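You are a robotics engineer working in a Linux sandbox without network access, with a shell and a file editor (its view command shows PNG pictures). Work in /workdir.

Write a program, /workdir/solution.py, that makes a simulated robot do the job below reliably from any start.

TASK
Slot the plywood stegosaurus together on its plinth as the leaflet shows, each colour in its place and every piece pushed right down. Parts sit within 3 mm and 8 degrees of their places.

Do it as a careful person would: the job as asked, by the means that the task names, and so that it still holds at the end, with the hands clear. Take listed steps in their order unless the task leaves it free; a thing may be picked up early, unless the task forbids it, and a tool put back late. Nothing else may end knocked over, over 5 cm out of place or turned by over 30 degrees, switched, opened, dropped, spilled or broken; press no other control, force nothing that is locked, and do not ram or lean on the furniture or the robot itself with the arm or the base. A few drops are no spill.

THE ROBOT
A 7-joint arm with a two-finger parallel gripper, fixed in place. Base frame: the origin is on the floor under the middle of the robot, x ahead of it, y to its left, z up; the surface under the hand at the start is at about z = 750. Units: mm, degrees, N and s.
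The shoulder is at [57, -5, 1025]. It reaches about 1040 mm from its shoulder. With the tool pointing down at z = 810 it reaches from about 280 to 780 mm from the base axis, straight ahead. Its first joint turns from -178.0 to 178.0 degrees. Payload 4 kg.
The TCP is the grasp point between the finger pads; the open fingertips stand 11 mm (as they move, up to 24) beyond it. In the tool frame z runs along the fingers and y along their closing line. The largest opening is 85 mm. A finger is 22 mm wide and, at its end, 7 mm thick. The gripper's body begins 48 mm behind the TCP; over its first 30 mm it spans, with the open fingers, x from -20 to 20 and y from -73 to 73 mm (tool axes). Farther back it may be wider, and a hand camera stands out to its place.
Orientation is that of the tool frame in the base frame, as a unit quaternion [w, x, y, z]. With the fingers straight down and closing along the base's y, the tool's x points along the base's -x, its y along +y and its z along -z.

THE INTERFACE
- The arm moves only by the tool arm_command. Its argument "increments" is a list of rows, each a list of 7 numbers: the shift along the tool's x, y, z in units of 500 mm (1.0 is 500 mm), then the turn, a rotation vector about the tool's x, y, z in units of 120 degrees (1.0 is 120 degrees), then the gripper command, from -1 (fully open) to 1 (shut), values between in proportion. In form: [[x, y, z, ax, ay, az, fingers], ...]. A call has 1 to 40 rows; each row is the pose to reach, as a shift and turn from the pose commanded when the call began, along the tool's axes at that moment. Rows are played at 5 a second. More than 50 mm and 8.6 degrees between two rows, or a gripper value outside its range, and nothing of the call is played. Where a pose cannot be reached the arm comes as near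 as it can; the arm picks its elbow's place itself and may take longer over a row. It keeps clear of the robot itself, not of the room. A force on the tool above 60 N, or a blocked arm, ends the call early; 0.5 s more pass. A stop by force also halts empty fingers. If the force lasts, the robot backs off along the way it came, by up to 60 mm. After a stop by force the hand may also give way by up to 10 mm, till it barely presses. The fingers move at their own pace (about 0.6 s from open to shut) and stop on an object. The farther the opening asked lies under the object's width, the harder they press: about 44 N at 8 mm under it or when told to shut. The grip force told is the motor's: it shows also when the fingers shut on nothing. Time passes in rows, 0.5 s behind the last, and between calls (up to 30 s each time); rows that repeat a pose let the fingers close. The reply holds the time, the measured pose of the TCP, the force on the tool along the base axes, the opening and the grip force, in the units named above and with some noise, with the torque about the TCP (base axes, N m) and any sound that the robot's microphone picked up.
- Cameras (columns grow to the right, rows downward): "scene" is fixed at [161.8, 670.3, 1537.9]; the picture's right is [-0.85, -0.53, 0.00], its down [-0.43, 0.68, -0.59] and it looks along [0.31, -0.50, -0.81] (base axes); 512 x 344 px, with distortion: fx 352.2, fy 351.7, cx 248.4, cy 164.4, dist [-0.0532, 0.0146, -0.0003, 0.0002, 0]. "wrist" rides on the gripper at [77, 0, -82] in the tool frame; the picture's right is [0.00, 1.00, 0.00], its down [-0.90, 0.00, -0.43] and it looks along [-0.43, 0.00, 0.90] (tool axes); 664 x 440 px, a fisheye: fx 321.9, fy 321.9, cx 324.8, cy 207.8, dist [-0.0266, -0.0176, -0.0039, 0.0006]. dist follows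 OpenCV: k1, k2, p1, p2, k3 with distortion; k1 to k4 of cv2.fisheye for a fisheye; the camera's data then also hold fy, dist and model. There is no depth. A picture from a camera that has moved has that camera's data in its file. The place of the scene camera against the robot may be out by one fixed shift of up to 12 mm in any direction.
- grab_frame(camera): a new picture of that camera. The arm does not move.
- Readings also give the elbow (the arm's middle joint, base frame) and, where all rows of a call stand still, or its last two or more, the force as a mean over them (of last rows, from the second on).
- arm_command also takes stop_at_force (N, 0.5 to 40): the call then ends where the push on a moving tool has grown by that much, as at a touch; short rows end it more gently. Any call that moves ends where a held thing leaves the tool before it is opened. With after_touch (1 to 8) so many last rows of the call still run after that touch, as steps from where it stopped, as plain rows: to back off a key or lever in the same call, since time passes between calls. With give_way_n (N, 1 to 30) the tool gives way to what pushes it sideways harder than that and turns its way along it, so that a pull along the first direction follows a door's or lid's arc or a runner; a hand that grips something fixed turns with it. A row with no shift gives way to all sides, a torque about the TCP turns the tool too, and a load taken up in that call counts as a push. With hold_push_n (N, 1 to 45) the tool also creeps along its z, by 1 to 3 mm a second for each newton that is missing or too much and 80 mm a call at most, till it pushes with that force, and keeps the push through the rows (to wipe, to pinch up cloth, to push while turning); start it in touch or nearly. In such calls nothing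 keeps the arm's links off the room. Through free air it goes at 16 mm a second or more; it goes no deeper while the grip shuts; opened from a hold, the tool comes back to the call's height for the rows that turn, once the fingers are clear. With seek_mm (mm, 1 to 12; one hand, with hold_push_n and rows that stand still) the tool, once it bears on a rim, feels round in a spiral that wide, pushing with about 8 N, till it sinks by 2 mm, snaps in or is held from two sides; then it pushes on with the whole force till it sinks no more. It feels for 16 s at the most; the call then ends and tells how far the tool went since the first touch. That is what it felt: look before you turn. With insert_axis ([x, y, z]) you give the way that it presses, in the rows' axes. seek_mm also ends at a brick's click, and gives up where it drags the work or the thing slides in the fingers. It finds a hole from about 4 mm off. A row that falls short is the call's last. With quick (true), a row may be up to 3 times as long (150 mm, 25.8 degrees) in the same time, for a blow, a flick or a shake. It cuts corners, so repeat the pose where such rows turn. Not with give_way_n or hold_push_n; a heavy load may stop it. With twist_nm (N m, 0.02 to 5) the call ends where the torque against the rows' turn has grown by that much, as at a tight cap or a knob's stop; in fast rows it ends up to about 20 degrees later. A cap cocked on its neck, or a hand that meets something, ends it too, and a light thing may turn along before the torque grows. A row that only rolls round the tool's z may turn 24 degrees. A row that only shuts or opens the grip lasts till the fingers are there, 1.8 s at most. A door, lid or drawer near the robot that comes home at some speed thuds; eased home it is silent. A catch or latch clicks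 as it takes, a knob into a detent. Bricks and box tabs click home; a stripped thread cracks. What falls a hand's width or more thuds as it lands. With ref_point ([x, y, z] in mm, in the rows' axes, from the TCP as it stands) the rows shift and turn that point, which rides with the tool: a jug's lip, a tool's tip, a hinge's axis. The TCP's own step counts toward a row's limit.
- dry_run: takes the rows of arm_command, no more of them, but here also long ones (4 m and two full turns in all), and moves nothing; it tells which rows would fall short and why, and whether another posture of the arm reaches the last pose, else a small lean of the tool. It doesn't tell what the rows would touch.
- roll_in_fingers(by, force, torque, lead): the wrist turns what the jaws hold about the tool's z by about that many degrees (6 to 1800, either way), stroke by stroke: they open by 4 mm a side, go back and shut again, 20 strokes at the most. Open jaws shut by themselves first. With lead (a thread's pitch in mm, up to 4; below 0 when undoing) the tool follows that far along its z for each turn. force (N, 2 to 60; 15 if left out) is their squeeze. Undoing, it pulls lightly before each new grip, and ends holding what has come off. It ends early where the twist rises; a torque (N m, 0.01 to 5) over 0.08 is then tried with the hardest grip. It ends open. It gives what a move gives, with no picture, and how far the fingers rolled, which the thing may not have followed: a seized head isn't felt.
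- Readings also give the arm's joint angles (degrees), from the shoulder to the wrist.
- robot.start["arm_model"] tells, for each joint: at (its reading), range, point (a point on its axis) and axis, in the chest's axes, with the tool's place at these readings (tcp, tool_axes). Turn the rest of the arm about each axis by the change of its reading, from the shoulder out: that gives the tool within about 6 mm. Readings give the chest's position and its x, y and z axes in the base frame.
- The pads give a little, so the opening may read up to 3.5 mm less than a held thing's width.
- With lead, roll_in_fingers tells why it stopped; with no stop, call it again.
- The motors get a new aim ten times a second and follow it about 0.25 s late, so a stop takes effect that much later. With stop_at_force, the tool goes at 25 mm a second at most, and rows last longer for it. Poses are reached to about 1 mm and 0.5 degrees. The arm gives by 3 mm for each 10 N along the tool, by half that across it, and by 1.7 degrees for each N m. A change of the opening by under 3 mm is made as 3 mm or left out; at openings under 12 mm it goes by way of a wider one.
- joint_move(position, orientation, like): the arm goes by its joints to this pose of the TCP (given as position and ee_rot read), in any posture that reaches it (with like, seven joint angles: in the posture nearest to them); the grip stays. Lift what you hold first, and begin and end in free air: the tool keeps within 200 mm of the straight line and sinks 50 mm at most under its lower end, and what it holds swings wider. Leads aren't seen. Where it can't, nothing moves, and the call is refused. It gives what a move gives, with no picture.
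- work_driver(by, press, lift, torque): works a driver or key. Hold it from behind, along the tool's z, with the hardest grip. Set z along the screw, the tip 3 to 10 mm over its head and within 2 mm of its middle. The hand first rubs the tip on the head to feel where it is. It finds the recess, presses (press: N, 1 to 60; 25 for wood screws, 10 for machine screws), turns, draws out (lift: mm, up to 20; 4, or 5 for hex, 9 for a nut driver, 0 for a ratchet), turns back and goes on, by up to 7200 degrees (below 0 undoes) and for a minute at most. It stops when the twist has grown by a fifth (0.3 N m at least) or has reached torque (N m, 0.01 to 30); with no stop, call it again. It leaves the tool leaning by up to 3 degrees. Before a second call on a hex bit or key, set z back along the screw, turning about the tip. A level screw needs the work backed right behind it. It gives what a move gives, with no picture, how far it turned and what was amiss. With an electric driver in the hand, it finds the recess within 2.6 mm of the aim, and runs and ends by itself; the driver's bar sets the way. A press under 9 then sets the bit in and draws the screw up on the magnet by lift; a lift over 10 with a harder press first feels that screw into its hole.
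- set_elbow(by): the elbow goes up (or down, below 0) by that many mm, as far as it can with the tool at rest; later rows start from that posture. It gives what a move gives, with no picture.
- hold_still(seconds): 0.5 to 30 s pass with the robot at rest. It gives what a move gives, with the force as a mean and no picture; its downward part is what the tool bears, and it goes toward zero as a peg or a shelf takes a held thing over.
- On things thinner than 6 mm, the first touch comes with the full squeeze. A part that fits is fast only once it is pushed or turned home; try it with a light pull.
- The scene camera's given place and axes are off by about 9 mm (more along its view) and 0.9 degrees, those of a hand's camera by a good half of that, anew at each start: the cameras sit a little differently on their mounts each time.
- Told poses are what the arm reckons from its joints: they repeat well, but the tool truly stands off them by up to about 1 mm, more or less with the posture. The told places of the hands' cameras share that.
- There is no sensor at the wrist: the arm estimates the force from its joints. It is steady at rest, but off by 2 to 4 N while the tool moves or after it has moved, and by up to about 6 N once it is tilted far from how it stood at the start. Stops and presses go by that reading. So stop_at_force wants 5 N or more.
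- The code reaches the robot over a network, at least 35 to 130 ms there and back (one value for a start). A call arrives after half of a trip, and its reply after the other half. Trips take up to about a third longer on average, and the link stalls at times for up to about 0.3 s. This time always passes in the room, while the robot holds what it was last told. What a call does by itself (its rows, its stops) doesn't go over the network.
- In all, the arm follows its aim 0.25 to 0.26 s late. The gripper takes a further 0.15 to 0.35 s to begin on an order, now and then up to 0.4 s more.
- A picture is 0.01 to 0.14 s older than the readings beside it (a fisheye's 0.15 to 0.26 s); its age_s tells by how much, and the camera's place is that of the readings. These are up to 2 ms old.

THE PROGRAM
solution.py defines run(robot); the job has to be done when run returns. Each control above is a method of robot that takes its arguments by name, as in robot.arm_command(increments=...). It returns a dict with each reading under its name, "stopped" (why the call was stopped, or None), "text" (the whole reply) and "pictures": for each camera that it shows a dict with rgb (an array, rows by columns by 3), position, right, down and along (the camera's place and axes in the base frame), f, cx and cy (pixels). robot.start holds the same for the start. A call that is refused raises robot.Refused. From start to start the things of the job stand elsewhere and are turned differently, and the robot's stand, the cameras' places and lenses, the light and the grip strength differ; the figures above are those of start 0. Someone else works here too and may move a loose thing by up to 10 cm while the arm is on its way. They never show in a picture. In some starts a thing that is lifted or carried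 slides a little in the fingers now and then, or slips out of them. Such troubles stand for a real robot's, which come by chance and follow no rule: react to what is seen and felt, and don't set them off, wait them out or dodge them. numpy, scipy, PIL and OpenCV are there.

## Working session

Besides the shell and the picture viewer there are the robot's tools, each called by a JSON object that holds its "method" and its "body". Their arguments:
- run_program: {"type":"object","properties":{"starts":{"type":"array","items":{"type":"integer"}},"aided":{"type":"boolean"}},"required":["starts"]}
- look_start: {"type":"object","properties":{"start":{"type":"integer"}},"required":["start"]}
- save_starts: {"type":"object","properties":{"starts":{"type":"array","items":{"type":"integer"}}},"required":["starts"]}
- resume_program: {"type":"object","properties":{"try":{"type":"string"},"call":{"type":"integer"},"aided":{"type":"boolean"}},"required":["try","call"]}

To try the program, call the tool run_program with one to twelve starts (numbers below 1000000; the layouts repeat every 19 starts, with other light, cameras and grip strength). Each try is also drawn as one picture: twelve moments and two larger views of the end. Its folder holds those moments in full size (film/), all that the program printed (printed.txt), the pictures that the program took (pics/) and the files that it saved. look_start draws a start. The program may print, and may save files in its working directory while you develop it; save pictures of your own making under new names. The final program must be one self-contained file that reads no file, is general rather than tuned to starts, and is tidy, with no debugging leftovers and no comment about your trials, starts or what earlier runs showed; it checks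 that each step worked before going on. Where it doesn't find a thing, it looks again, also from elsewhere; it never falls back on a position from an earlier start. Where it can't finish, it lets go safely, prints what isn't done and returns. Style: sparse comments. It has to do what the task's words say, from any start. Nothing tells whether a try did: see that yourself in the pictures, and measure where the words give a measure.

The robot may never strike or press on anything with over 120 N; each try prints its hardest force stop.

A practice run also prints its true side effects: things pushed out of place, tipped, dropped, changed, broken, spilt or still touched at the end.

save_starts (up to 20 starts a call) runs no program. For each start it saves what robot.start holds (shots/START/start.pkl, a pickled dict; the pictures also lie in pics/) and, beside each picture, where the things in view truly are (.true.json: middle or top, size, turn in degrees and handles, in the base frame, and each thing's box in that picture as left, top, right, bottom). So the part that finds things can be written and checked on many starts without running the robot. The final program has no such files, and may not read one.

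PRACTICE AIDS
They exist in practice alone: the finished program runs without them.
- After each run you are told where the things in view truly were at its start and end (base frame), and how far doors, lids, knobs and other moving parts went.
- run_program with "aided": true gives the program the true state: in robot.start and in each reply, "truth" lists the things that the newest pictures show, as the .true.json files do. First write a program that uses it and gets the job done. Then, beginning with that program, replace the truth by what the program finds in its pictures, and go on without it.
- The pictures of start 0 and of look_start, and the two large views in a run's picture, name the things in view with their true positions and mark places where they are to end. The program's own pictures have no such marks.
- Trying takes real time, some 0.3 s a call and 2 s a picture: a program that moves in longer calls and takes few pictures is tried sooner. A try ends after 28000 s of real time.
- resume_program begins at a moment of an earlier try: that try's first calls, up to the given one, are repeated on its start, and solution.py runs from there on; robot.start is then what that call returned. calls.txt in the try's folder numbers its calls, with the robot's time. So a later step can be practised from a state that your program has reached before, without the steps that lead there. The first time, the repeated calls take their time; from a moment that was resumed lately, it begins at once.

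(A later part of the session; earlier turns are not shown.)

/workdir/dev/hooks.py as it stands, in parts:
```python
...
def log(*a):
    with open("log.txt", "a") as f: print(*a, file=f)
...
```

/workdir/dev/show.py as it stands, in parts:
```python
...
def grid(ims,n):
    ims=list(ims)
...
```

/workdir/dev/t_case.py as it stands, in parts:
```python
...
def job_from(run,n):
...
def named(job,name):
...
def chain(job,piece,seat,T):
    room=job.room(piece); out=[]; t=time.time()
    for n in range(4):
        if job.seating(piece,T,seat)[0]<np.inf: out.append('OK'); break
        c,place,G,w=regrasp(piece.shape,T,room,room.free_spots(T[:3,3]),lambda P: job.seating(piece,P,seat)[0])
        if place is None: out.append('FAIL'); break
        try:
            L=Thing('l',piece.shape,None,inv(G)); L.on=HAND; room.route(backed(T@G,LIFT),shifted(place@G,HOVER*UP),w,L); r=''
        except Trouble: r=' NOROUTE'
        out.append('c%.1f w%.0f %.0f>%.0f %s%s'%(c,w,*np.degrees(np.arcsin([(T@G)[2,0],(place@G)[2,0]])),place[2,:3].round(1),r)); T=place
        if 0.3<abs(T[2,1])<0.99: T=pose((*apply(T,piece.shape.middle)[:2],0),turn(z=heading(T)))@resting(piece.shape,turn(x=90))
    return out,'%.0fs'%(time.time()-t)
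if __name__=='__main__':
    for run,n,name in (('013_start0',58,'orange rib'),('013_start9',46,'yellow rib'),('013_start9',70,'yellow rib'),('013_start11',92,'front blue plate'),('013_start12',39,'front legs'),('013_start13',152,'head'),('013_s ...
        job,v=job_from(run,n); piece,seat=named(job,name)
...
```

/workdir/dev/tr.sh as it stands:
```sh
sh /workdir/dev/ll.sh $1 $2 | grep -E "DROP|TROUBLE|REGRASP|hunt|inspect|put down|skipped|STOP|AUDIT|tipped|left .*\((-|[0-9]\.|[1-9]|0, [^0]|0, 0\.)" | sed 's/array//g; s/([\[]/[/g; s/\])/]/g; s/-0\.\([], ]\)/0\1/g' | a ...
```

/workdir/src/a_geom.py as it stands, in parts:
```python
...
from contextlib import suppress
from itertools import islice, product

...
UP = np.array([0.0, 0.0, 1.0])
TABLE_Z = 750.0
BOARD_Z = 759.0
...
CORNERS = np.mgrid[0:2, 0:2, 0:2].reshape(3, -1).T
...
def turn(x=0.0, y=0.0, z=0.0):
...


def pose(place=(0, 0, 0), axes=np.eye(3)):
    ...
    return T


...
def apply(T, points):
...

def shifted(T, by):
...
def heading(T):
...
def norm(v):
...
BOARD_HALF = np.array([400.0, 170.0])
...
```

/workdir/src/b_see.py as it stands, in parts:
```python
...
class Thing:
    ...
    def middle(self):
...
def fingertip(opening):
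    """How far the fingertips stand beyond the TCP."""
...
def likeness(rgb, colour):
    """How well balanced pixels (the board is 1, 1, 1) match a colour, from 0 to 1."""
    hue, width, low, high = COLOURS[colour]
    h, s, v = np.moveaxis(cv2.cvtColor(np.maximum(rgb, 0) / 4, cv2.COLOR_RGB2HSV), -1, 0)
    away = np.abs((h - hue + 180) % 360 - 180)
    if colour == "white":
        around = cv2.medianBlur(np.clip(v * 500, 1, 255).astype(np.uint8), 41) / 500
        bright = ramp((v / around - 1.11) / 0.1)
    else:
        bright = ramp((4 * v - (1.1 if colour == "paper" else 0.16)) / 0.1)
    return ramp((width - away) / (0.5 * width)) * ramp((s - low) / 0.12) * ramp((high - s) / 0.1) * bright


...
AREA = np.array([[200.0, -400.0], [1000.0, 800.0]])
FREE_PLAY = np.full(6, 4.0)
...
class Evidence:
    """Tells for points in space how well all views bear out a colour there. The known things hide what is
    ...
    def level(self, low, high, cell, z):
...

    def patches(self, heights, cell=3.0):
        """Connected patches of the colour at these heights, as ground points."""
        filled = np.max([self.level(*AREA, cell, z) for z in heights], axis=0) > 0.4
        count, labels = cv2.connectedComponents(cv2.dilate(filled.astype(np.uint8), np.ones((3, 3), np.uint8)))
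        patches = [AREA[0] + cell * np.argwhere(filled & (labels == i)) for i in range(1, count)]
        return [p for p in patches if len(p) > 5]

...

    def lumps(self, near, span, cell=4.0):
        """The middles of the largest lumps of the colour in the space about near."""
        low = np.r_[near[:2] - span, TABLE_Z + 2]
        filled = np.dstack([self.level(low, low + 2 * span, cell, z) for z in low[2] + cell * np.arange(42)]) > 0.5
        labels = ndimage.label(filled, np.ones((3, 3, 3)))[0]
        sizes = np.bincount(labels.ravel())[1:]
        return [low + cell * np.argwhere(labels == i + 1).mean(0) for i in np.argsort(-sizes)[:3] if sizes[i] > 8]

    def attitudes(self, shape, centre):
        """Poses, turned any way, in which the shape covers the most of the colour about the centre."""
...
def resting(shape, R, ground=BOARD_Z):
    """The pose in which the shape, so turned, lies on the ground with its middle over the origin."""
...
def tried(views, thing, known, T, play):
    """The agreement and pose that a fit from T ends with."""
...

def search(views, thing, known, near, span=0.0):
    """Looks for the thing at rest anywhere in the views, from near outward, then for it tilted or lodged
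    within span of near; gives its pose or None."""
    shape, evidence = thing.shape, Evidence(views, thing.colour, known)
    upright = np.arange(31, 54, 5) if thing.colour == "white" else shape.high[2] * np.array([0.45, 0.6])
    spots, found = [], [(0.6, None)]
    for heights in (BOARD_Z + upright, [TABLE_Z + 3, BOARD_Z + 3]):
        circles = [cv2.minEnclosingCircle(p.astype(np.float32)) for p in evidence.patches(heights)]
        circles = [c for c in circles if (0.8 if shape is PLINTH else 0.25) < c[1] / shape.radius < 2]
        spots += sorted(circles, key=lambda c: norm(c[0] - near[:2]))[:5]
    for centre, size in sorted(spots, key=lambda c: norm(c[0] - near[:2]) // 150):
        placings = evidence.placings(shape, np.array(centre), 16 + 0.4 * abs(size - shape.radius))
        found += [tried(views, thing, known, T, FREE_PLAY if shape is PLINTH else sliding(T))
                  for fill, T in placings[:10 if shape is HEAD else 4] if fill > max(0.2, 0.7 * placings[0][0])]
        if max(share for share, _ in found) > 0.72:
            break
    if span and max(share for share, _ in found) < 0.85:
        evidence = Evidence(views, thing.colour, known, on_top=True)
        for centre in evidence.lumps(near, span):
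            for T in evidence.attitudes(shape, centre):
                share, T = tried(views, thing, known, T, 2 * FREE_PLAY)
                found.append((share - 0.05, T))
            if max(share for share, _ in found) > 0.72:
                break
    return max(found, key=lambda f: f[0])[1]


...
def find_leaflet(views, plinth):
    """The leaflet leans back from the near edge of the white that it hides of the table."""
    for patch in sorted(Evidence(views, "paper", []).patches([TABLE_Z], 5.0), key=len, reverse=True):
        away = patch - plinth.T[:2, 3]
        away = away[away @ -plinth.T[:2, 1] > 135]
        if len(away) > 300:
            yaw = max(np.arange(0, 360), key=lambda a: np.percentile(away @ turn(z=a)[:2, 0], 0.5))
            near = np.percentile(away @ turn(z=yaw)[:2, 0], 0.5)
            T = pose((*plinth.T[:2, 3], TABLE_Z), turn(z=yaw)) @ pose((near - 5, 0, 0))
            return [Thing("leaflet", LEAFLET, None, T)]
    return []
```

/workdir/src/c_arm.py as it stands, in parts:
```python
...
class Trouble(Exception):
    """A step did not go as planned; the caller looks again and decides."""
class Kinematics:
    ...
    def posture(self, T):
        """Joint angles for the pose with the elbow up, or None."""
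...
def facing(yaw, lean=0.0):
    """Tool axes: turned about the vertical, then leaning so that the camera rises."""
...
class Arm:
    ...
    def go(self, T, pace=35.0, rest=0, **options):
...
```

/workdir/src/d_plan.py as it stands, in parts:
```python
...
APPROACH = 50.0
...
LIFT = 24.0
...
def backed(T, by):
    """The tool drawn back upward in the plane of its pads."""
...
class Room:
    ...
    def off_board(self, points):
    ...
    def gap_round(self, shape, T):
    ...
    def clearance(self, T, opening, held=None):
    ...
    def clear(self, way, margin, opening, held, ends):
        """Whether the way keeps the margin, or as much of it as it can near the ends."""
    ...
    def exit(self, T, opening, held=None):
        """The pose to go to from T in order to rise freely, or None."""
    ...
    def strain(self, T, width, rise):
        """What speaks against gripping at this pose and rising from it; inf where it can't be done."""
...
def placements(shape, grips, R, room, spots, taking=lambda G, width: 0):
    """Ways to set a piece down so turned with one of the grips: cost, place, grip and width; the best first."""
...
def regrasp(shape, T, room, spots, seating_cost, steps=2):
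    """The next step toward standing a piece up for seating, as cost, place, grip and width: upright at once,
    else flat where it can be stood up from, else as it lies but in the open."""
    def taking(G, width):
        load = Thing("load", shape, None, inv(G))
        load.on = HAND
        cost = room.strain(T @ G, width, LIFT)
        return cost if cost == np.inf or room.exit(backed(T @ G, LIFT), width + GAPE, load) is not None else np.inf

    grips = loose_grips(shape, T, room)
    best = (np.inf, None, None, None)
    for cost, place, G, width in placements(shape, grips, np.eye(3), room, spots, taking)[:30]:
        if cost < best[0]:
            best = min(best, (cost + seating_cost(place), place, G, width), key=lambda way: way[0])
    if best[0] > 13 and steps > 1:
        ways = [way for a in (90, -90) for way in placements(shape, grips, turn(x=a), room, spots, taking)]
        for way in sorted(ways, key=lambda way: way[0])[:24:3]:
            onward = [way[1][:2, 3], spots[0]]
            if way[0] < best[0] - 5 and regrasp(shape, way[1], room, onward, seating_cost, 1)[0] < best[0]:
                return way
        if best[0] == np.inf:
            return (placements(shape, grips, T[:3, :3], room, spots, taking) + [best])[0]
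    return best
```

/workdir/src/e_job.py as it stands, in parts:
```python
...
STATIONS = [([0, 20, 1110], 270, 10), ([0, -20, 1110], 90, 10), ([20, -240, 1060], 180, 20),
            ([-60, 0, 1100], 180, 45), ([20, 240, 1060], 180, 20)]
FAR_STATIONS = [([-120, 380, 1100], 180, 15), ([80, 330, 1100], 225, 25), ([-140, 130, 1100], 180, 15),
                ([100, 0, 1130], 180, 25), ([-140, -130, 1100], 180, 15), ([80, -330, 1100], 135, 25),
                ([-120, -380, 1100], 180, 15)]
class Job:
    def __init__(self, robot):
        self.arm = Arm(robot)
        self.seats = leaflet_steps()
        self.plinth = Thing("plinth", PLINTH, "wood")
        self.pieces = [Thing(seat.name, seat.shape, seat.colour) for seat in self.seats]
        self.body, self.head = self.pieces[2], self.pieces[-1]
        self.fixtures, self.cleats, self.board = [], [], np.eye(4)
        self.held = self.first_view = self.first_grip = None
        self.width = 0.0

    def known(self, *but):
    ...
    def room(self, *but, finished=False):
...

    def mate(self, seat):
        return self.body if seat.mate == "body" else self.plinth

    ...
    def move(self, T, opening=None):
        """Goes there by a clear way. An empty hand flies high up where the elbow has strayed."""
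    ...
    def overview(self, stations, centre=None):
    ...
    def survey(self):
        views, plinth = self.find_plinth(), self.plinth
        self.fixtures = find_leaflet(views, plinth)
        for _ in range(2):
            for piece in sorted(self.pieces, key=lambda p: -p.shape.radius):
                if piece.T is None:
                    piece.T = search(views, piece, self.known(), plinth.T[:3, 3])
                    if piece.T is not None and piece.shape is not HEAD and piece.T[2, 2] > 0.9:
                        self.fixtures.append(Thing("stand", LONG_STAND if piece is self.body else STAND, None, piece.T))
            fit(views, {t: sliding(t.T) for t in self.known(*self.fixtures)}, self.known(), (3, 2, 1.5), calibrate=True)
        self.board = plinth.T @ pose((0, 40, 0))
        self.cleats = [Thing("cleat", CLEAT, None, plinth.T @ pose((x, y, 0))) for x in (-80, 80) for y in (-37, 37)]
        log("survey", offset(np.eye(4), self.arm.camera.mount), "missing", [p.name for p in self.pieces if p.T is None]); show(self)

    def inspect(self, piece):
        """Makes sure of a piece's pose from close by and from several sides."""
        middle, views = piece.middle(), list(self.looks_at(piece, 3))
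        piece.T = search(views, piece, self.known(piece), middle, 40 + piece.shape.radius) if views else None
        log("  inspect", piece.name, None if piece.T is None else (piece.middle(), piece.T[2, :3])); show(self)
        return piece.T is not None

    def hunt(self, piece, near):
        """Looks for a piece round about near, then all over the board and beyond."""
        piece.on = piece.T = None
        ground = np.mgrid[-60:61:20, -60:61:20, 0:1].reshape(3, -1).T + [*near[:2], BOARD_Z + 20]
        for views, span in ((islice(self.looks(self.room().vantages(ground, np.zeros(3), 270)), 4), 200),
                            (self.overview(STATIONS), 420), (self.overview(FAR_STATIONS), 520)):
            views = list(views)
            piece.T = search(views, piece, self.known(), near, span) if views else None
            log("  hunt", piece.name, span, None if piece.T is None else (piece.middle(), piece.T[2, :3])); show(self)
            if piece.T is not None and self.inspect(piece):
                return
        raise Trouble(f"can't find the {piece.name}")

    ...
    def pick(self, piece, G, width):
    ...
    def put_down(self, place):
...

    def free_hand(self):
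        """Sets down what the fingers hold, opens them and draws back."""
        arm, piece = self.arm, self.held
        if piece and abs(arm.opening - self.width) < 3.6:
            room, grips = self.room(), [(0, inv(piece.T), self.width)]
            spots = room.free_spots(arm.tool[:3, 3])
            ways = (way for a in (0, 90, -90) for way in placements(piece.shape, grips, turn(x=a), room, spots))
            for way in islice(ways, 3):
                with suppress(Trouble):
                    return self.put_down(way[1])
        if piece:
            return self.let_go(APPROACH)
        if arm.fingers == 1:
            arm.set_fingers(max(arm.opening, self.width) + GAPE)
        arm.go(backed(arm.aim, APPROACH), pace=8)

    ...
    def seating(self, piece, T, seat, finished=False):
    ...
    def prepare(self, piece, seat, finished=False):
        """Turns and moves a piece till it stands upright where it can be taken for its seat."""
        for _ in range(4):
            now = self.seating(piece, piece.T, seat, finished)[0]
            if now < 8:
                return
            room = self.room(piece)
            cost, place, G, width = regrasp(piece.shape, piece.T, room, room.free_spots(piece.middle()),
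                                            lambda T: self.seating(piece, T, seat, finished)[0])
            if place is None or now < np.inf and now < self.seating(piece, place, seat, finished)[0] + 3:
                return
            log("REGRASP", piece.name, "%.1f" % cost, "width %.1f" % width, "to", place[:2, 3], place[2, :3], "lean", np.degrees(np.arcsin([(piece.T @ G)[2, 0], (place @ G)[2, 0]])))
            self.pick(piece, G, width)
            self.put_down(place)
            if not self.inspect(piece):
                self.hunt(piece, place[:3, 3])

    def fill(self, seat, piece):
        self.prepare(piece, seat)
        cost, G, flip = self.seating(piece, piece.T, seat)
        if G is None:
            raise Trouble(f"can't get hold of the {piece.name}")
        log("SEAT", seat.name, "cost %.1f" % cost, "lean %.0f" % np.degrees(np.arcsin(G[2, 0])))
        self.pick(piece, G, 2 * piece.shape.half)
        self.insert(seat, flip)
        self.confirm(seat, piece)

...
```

View /workdir/v/a.png

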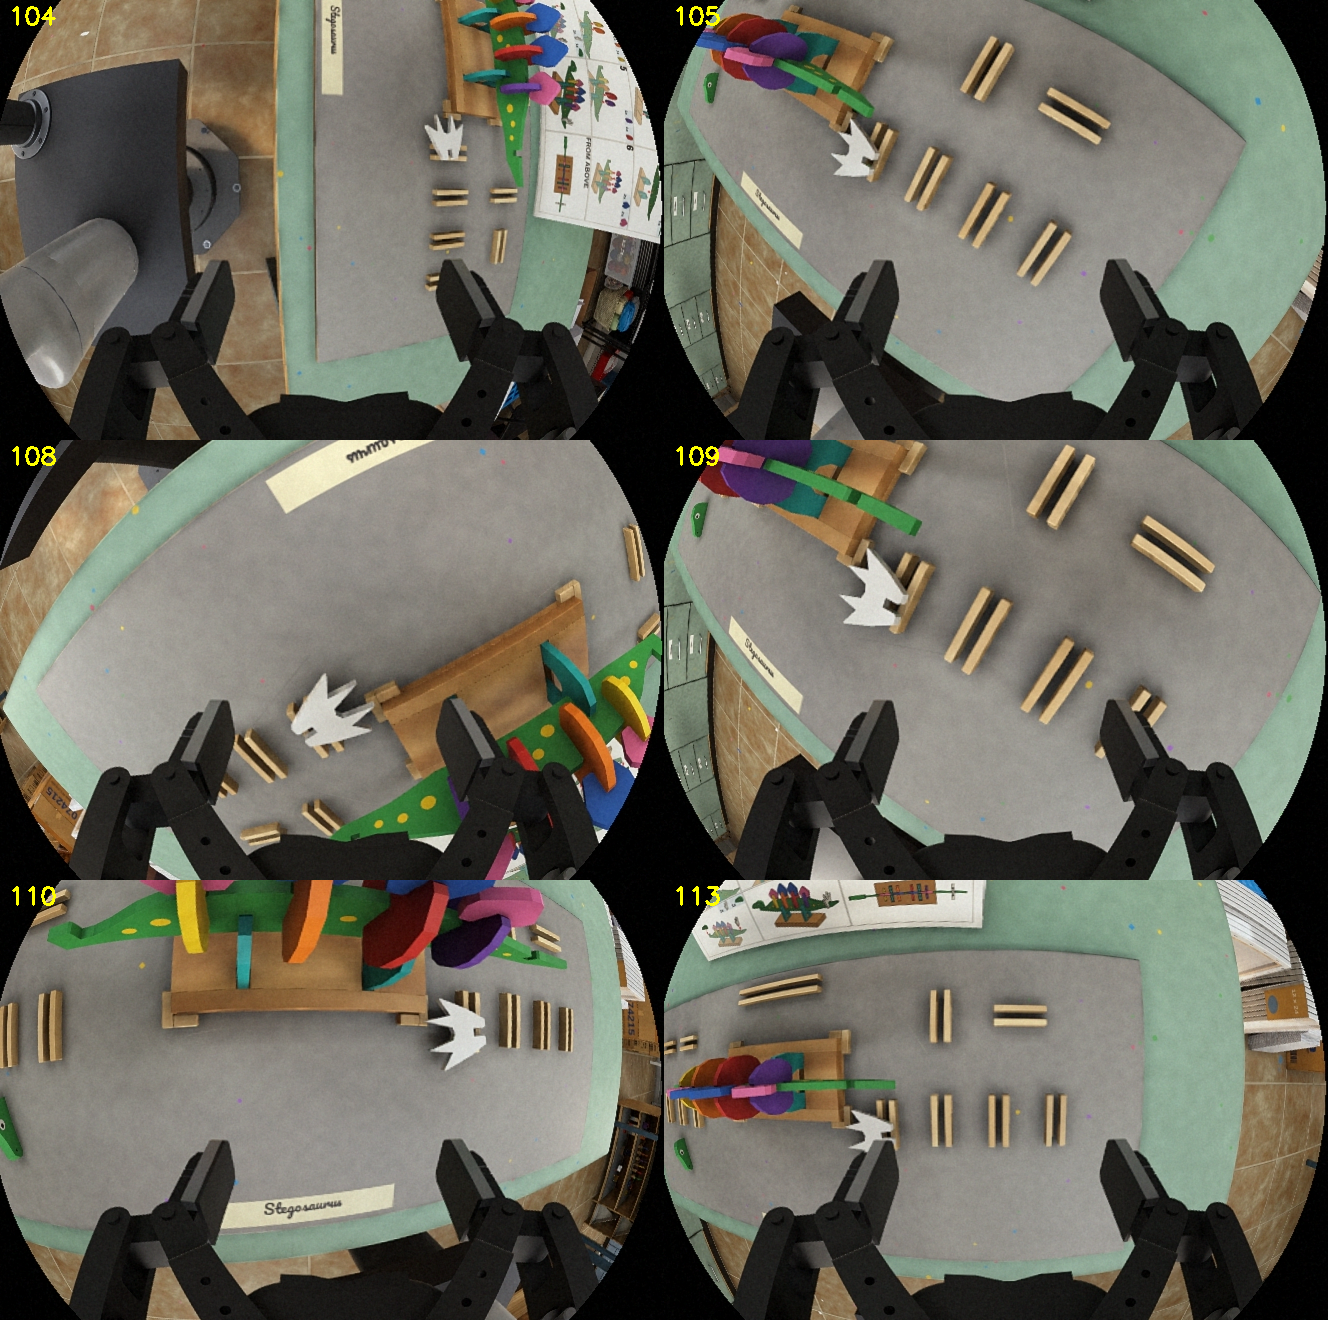

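```bash
cd /workdir && python - <<'EOF'
p='src/b_see.py'
s=open(p).read()
s=s.replace('''    def patches(self, heights, cell=3.0):
        """Connected patches of the colour at these heights, as ground points."""
        filled = np.max([self.level(*AREA, cell, z) for z in heights], axis=0) > 0.4''','''    def patches(self, area, heights, cell=3.0):
        """Connected patches of the colour at these heights, as ground points."""
        filled = np.max([self.level(*area, cell, z) for z in heights], axis=0) > 0.4''')
s=s.replace("patches = [AREA[0] + cell","patches = [area[0] + cell")
s=s.replace('''    def lumps(self, near, span, cell=4.0):
        """The middles of the largest lumps of the colour in the space about near."""
        low = np.r_[near[:2] - span, TABLE_Z + 2]
        filled = np.dstack([self.level(low, low + 2 * span, cell, z) for z in low[2] + cell * np.arange(42)]) > 0.5''','''    def lumps(self, area, cell=4.0):
        """The middles of the largest lumps of the colour in the space over the area."""
        low = np.r_[area[0], TABLE_Z + 2]
        filled = np.dstack([self.level(*area, cell, z) for z in low[2] + cell * np.arange(42)]) > 0.5''')
s=s.replace('''def search(views, thing, known, near, span=0.0):
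    """Looks for the thing at rest anywhere in the views, from near outward, then for it tilted or lodged
    within span of near; gives its pose or None."""''','''def search(views, thing, known, near, area=AREA, lodged=False):
    """Looks over the area for the thing at rest, from near outward, then if asked for it tilted or lodged;
    gives its pose or None."""''')
s=s.replace("for p in evidence.patches(heights)]","for p in evidence.patches(area, heights)]")
s=s.replace('''    if span and max(share for share, _ in found) < 0.85:
        evidence = Evidence(views, thing.colour, known, on_top=True)
        for centre in evidence.lumps(near, span):
            for T in evidence.attitudes(shape, centre):
                share, T = tried(views, thing, known, T, 2 * FREE_PLAY)
                found.append((share - 0.05, T))
            if max(share for share, _ in found) > 0.72:
                break
''','''    if lodged and max(share for share, _ in found) < 0.85:
        evidence, guesses = Evidence(views, thing.colour, known, on_top=True), [thing.T] * (thing.T is not None)
        for guesses in chain([guesses], (evidence.attitudes(shape, centre) for centre in evidence.lumps(area))):
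            found += [(share - 0.05, T) for share, T in (tried(views, thing, known, G, 2 * FREE_PLAY) for G in guesses)]
            if max(share for share, _ in found) > 0.75:
                break
''')
s=s.replace('.patches([TABLE_Z], 5.0)','.patches(AREA, [TABLE_Z], 5.0)')
open(p,'w').write(s)

p='src/a_geom.py'
s=open(p).read()
s=s.replace("from itertools import islice, product","from itertools import chain, islice, product")
open(p,'w').write(s)

p='src/d_plan.py'
s=open(p).read()
s=s.replace('''    else flat where it can be stood up from, else as it lies but in the open."""''','''    else flat where it can be stood up from, else in the open and so aslant that it comes to lie flat."""''')
s=s.replace('''            return (placements(shape, grips, T[:3, :3], room, spots, taking) + [best])[0]
    return best
''','''            face = T[:3, 1] * np.copysign(1, T[2, 1])
            aslant = turn(*np.cross(face, UP) * max(35 - np.degrees(np.arcsin(face[2])), 0)) @ T[:3, :3]
            return (placements(shape, grips, aslant, room, spots, taking) + [best])[0]
    return best


def drag_way(shape, T, room):
    """Where to press shut fingertips on a hemmed-in piece and how far to draw it into the open, or None."""
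    skin, centre = apply(T, shape.skin), apply(T, shape.centre)
    point = max(skin[np.argsort(norm((skin - centre)[:, :2]))[:12]], key=lambda p: p[2])

    def hindrance(pull):
        gaps = [room.gap_round(shape, shifted(T, pull * share)) for share in np.linspace(0.2, 1, 9)]
        return max(room.off_board(centre + pull) + 45, 0) - 5 * np.minimum(gaps, 0).sum() - gaps[-1]

    pulls = sorted((turn(z=a) @ [d, 0, 0] for a in range(0, 360, 15) for d in (50, 90)), key=hindrance)
    for pull, lean, yaw in product(pulls[:10], (0, 20, 40, -20, 55), range(0, 360, 30)):
        R = facing(yaw, lean)
        A = pose(point - R @ [np.clip(-lean / 2, -11, 11), 0, fingertip(0)], R)
        ends = [A, shifted(A, pull + UP * (BOARD_Z + 2 * shape.half - point[2]))]
        if (all(room.strain(P, 0, LIFT) < 3 for P in ends) and room.clear(ends, 3, 0, None, ends)
                and room.exit(backed(A, LIFT), 0) is not None):
            return A, pull
    return None
''')
open(p,'w').write(s)

p='src/e_job.py'
s=open(p).read()
s=s.replace('''    def mate(self, seat):''','''    def area(self, near, span):
        """The ground within span of near, as far as it lies on or by the board."""
        corners = apply(self.board, np.c_[(2 * CORNERS[:, :2] - 1) * (BOARD_HALF + 130), np.zeros(8)])[:, :2]
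        near = np.clip(near[:2], corners.min(0), corners.max(0))
        return np.clip([near - span, near + span], corners.min(0), corners.max(0))

    def mate(self, seat):''')
s=s.replace('''        self.fixtures = find_leaflet(views, plinth)
''','''        self.fixtures, self.board = find_leaflet(views, plinth), plinth.T @ pose((0, 40, 0))
''')
s=s.replace('''        self.board = plinth.T @ pose((0, 40, 0))
        self.cleats''','''        self.cleats''')
s=s.replace("piece.T = search(views, piece, self.known(), plinth.T[:3, 3])","piece.T = search(views, piece, self.known(), plinth.middle(), self.area(plinth.middle(), 600))")
s=s.replace('''        piece.T = search(views, piece, self.known(piece), middle, 40 + piece.shape.radius) if views else None
''','''        area = self.area(middle, 50 + piece.shape.radius)
        piece.T = search(views, piece, self.known(piece), middle, area, lodged=True) if views else None
''')
s=s.replace("(self.overview(STATIONS), 420), (self.overview(FAR_STATIONS), 520)","(self.overview(STATIONS), 500), (self.overview(FAR_STATIONS), 1000)")
s=s.replace("piece.T = search(views, piece, self.known(), near, span) if views else None","piece.T = search(views, piece, self.known(), near, self.area(near, span), lodged=True) if views else None")
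s=s.replace('''    def free_hand(self):''','''    def drag(self, piece):
        arm, way = self.arm, drag_way(piece.shape, piece.T, self.room(piece))
        if way is None:
            raise Trouble(f"can't get at the {piece.name}")
        T, pull = way
        log("DRAG", piece.name, pull, np.degrees(np.arcsin(T[2, 0])))
        self.move(backed(T, LIFT), 1)
        arm.go(shifted(T, UP * -3), pace=3, stop_at_force=6)
        arm.go(shifted(arm.aim, pull), pace=3, hold_push_n=9)
        arm.go(backed(arm.aim, APPROACH), pace=8, rest=3)
        arm.aim, piece.T = arm.tool, shifted(piece.T, pull)

    def free_hand(self):''')
i=s.index("            if place is None or now < np.inf and now <"); j=s.index("    def fill(")
s=s[:i]+'''            if now < np.inf and (place is None or now < self.seating(piece, place, seat, finished)[0] + 3):
                return
            if place is None:
                self.drag(piece)
            else:
                log("REGRASP", piece.name, "%.1f" % cost, "width %.1f" % width, "to", place[:2, 3], place[2, :3], "lean", np.degrees(np.arcsin([(piece.T @ G)[2, 0], (place @ G)[2, 0]])))
                self.pick(piece, G, width)
                self.put_down(place)
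            near = piece.middle()
            if not self.inspect(piece):
                self.hunt(piece, near)

'''+s[j:]
open(p,'w').write(s)
EOF
sed -i 's/DROP|TROUBLE|/DROP|DRAG|TROUBLE|/' dev/tr.sh
python - <<'EOF'
import re
p='/workdir/dev/t_case.py'
s=open(p).read()
s=s.replace("        if place is None: out.append('FAIL'); break\n","        if place is None:\n            w=drag_way(piece.shape,T,room)\n            if w is None: out.append('FAIL'); break\n            out.append('drag %s lean %.0f'%(w[1].round(),np.degrees(np.arcsin(w[0][2,0])))); T=pose((*apply(T,piece.shape.middle)[:2]+w[1][:2],0),turn(z=heading(T)))@resting(piece.shape,turn(x=90)); continue\n")
s=s.replace("for run,n,name in (","for run,n,name in (('025_start146',53,'purple rib'),('025_start145',83,'back blue plate'),('025_start136',107,'tail'),")
open(p,'w').write(s)
EOF
python -m dev.t_case
cat > dev/t_tail.py <<'EOF'
from dev.t_case import *
job,v=job_from('025_start136',107); tail,_=named(job,'tail'); T=tail.T; m=tail.middle()
vs=[V('025_start136',n) for n in (108,109,110)]
for g in (None,T):
    tail.T=g; t=time.time()
    print(search(vs,tail,job.known(tail),m,job.area(m,90),True) is not None, time.time()-t)
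EOF
python -m dev.t_tail
```

```text
025_start146 purple rib ['drag [-90.   0.   0.] lean 20', 'c3.8 w56 0>0 [0. 1. 0.]', 'c10.9 w46 -28>62 [0. 0. 1.]', 'OK'] 15s
025_start145 back blue plate ['c1.9 w6 -0>-0 [-0.7 -0.6 -0.4]', 'c5.5 w36 0>0 [0. 1. 0.]', 'c10.2 w35 -28>62 [0. 0. 1.]', 'OK'] 9s
025_start136 tail ['c6.7 w54 -15>-17 [0. 1. 0.]', 'c7.8 w54 -28>62 [0. 0. 1.]', 'OK'] 7s
013_start0 orange rib ['c1.1 w6 -0>0 [ 0.7 -0.6 -0.4]', 'c10.3 w56 -28>62 [0. 0. 1.]', 'OK'] 4s
013_start9 yellow rib ['drag [43. 25.  0.] lean 0', 'c3.8 w56 0>-0 [0. 1. 0.]', 'c8.6 w46 -28>62 [0. 0. 1.]', 'OK'] 11s
013_start9 yellow rib ['FAIL'] 9s
013_start11 front blue plate ['FAIL'] 8s
013_start12 front legs ['c5.4 w72 0>22 [ 0. -1.  0.]', 'c8.9 w58 -28>62 [0. 0. 1.]', 'OK'] 3s
013_start13 head ['drag [ 25. -43.   0.] lean 0', 'c2.8 w54 0>0 [0. 1. 0.]', 'c7.9 w53 -28>62 [0. 0. 1.]', 'OK'] 8s
013_start2 front legs ['c8.2 w58 0>64 [0. 0. 1.]', 'OK'] 2s
013_start2 yellow rib ['c3.8 w56 -0>0 [0. 1. 0.]', 'c10.9 w46 -28>62 [0. 0. 1.]', 'OK'] 5s
      trial tail 0.31 [450.44 142.86 776.95] [0. 0. 1.]
      trial tail 0.3 [461.05 105.78 777.05] [0. 0. 1.]
      trial tail 0.28 [452.04 122.34 785.91] [-0.  0.  1.]
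      trial tail 0.29 [449.45 143.16 776.96] [ 0. -0.  1.]
      trial tail 0.31 [446.67 130.42 777.03] [ 0. -0.  1.]
      trial tail 0.36 [450.99 122.86 776.8 ] [-0. -0.  1.]
      trial tail 0.24 [438.03 135.59 777.07] [ 0. -0.  1.]
      trial tail 0.34 [471.91 151.18 777.08] [-0. -0.  1.]
      trial tail 0.33 [461.54 134.31 776.96] [-0.  0.  1.]
      trial tail 0.29 [470.18 139.26 786.07] [-0. -0.  1.]
      trial tail 0.44 [450.04 124.44 771.87] [ 0.95 -0.14 -0.27]
      trial tail 0.38 [451.1  122.03 768.23] [ 0.97 -0.24  0.1 ]
      trial tail 0.42 [453.25 119.13 769.52] [ 0.86 -0.1  -0.5 ]
      trial tail 0.34 [449.11 121.46 779.16] [-0.62  0.12  0.78]
      trial tail 0.35 [449.97 124.93 770.32] [ 0.95 -0.04  0.32]
      trial tail 0.39 [452.33 123.02 771.6 ] [0.65 0.09 0.75]
      trial tail 0.31 [448.53 123.92 776.26] [0.76 0.24 0.6 ]
      trial tail 0.36 [447.47 125.8  782.17] [ 0.55 -0.14  0.82]
      trial tail 0.36 [450.06 130.26 779.44] [ 0.37 -0.23  0.9 ]
      trial tail 0.4 [448.79 124.86 780.32] [-0.74  0.12  0.66]
      trial tail 0.37 [481.16 135.74 773.56] [ 0.79 -0.29 -0.54]
      trial tail 0.43 [481.72 138.21 775.34] [ 0.65 -0.12  0.75]
      trial tail 0.42 [476.47 139.45 777.9 ] [-0.81 -0.2   0.55]
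      trial tail 0.43 [482.83 135.66 770.82] [ 0.   -0.25 -0.97]
      trial tail 0.42 [480.3 136.5 771.9] [ 0.94  0.04 -0.34]
      trial tail 0.45 [477.07 139.48 775.3 ] [0.54 0.26 0.8 ]
      trial tail 0.43 [483.53 134.83 776.54] [-0.33 -0.06  0.94]
      trial tail 0.42 [480.74 133.61 777.64] [-0.91  0.25 -0.34]
      trial tail 0.4 [476.77 140.26 770.97] [ 0.7   0.21 -0.69]
      trial tail 0.38 [483.9  136.25 772.67] [ 1.   -0.02 -0.05]
      trial tail 0.34 [452.34 150.46 794.86] [ 0.61 -0.52 -0.6 ]
      trial tail 0.35 [451.54 144.31 798.47] [-0.99 -0.02 -0.16]
False 3.0814640522003174
      trial tail 0.31 [450.44 142.86 776.95] [0. 0. 1.]
      trial tail 0.3 [461.05 105.78 777.05] [0. 0. 1.]
      trial tail 0.28 [452.04 122.34 785.91] [-0.  0.  1.]
      trial tail 0.29 [449.45 143.16 776.96] [ 0. -0.  1.]
      trial tail 0.31 [446.67 130.42 777.03] [ 0. -0.  1.]
      trial tail 0.36 [450.99 122.86 776.8 ] [-0. -0.  1.]
      trial tail 0.24 [438.03 135.59 777.07] [ 0. -0.  1.]
      trial tail 0.34 [471.91 151.18 777.08] [-0. -0.  1.]
      trial tail 0.33 [461.54 134.31 776.96] [-0.  0.  1.]
      trial tail 0.29 [470.18 139.26 786.07] [-0. -0.  1.]
      trial tail 0.91 [464.96 127.92 773.19] [ 0.04  0.99 -0.1 ]
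True 1.0525171756744385
```

```bash
cd /workdir && python - <<'EOF'
from dev.t_case import *
ims=[]
for run,n in (('025_start136',108),('025_start136',109),('025_start136',110)):
    v=V(run,n); l=likeness(v.rgb,'white'); ims.append(cv2.resize(np.dstack([(l*255).astype(np.uint8)]*3),None,fx=.66,fy=.66))
for run,n in (('013_start9',70),('013_start11',92),('013_start13',152)):
    v=V(run,n); ims.append(cv2.resize(bgr(v),None,fx=.66,fy=.66))
cv2.imwrite('v/a.png',grid(ims,3))
for run,n,name in (('013_start9',70,'yellow rib'),('013_start11',92,'front blue plate'),('013_start13',152,'head')):
    job,v=job_from(run,n); piece,seat=named(job,name); print(name,piece.middle()-job.plinth.T[:3,3],piece.T[2,:3])
EOF
```

```text
yellow rib [  51.21 -146.68    3.04] [ 0.  1. -0.]
front blue plate [ -8.4  110.83  16.23] [-0.85  0.   -0.53]
head [  3.96 207.97  10.21] [-0.42 -0.   -0.91]
```

View /workdir/v/a.png

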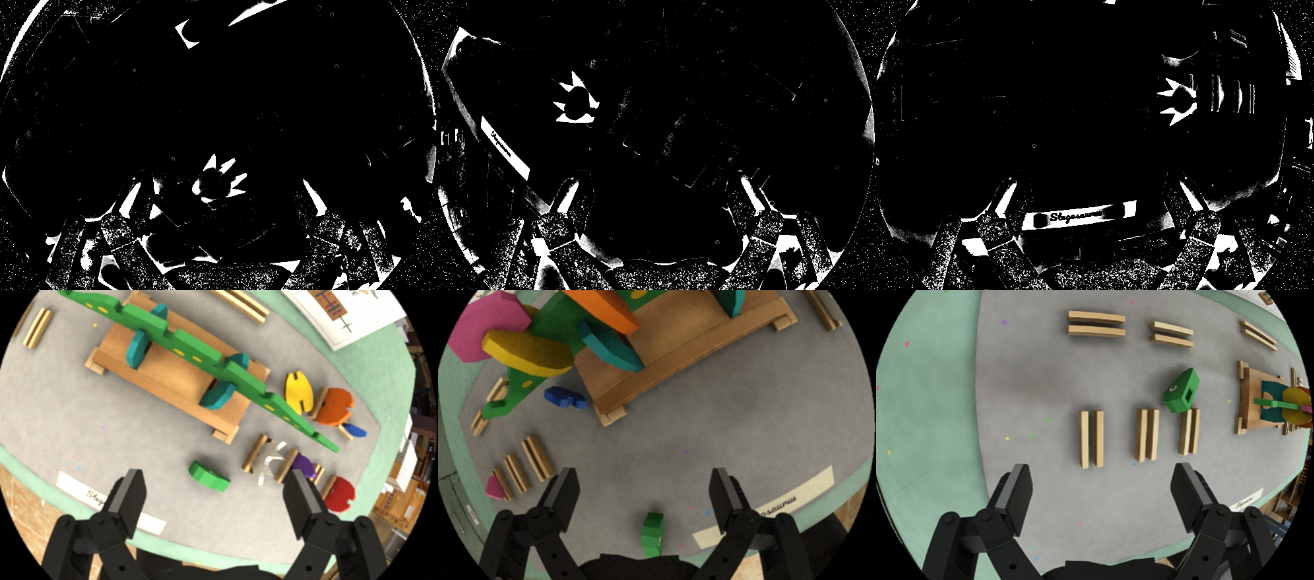

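```bash
cd /workdir && python - <<'EOF'
p='src/b_see.py'
s=open(p).read()
s=s.replace('''        around = cv2.medianBlur(np.clip(v * 500, 1, 255).astype(np.uint8), 41) / 500
''','''        grey = np.clip(v * 500, 1, 255).astype(np.uint8)
        around = np.minimum(cv2.medianBlur(grey, 41) / 500, cv2.medianBlur(grey, 121) / 440)
''')
open(p,'w').write(s)
EOF
python -m dev.t_tail | tail -18 | grep -vE "tail 0\.[23]"; python - <<'EOF'
from dev.t_case import *
from collections import Counter
for run,n,name in (('013_start9',70,'yellow rib'),('013_start11',92,'front blue plate')):
    job,v=job_from(run,n); piece,seat=named(job,name); room=job.room(piece); shape,T=piece.shape,piece.T
    skin, centre = apply(T, shape.skin), apply(T, shape.centre)
    point = max(skin[np.argsort(norm((skin - centre)[:, :2]))[:12]], key=lambda p: p[2])
    def hindrance(pull):
        gaps = [room.gap_round(shape, shifted(T, pull * share)) for share in np.linspace(0.2, 1, 9)]
        return max(room.off_board(centre + pull) + 45, 0) - 5 * np.minimum(gaps, 0).sum() - gaps[-1]
    pulls = sorted((turn(z=a) @ [d, 0, 0] for a in range(0, 360, 15) for d in (50, 90)), key=hindrance)
    print([(tuple(p[:2].round().astype(int).tolist()),int(hindrance(p))) for p in pulls[:14]], point)
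    for lean in (0,20,40,-20,55):
        row=[]
        for yaw in range(0,360,30):
            R = facing(yaw, lean); A = pose(point - R @ [np.clip(-lean / 2, -11, 11), 0, fingertip(0)], R)
            row.append('%4.0f%s%s'%(room.clearance(A,0),'k' if room.kin.posture(A) is None else ' ', 's' if room.strain(A,0,LIFT)>3 else ' ' if room.exit(backed(A, LIFT), 0) is not None else 'e'))
        print(lean,*row)
EOF
```

```text
      trial tail 0.9 [464.96 127.92 773.19] [ 0.04  0.99 -0.1 ]
      trial tail 0.91 [464.96 127.92 773.19] [-0.04 -0.99 -0.1 ]
      trial tail 0.91 [464.96 127.92 773.18] [-0.04 -0.99 -0.1 ]
      trial tail 0.91 [464.96 127.92 773.18] [ 0.04  0.99 -0.1 ]
      trial tail 0.65 [464.52 127.96 772.54] [-0.02 -1.    0.03]
      trial tail 0.91 [464.99 128.03 773.15] [ 0.03  1.   -0.09]
      trial tail 0.47 [462.12 131.69 768.74] [0.13 0.97 0.22]
True 1.456799030303955
      trial tail 0.46 [462.68 136.26 761.89] [ 0.  1. -0.]
      trial tail 0.91 [464.96 127.92 773.19] [ 0.04  0.99 -0.1 ]
True 0.7786474227905273
[((43, 25), -16), ((35, 35), -14), ((48, 13), -4), ((25, 43), -2), ((-43, 25), 18), ((-50, 0), 22), ((-48, -13), 24), ((-48, 13), 30), ((78, 45), 36), ((50, 0), 42), ((45, 78), 43), ((64, 64), 44), ((87, 23), 58), ((13, 48), 67)] [617.74  95.64 764.7 ]
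0    5ks   -6 s  -11 s  -12 s  -14 s    0 s    5 s   -6 s  -11 s  -12 s  -14 s   -1 s
20    5ks    3 s  -12 s  -13 s  -15 s  -11 s   -1 s  -14 s  -15 s  -16 s   -0 s   -4 s
40    5ks    6ks   -3 s  -19 s  -22 s  -19 s  -20ks  -19 s  -16 s  -16 s  -16 s  -13ks
-20   -1 s  -14 s  -15 s  -16 s   -0 s   -4 s    5 s    3 s  -12 s  -13 s  -29 s  -14 s
55  -46ks  -18ks   -2ks  -19 s  -37 s  -20 s  -12ks  -11ks  -16 s  -16 s  -15 s  -36ks
[((78, 45), -24), ((-48, 13), -22), ((-87, 23), -22), ((-43, 25), -21), ((43, 25), -20), ((35, 35), -19), ((87, 23), -18), ((0, 50), -17), ((13, 48), -16), ((25, 43), -16), ((-90, 0), -13), ((-35, 35), -11), ((-13, 48), -10), ((48, 13), -8)] [609.36 253.89 794.94]
0  -18 s  -15ks   -9 s  -18 s  -18 s  -10 s  -18 s  -15 s   -9 s   -9 s   -8 s  -10 s
20  -18 s   -9ks  -10 s   -9 s   -9 s   -6 s   -6 s  -20 s  -20 s  -21 s  -22 s  -20 s
40   -8ks  -12ks  -10ks  -13 s   -9 s   -3 s   -4 s   -8 s  -20 s  -22 s  -20 s  -20ks
-20   -6 s  -20ks  -20 s  -29 s  -23 s  -20 s  -18 s   -9 s  -10 s   -9 s   -9 s   -6 s
55   -7ks   -8ks   -9ks   -9ks   -4 s   -2 s   -3ks   -7 s  -20 s  -30 s  -28 s  -17ks
```

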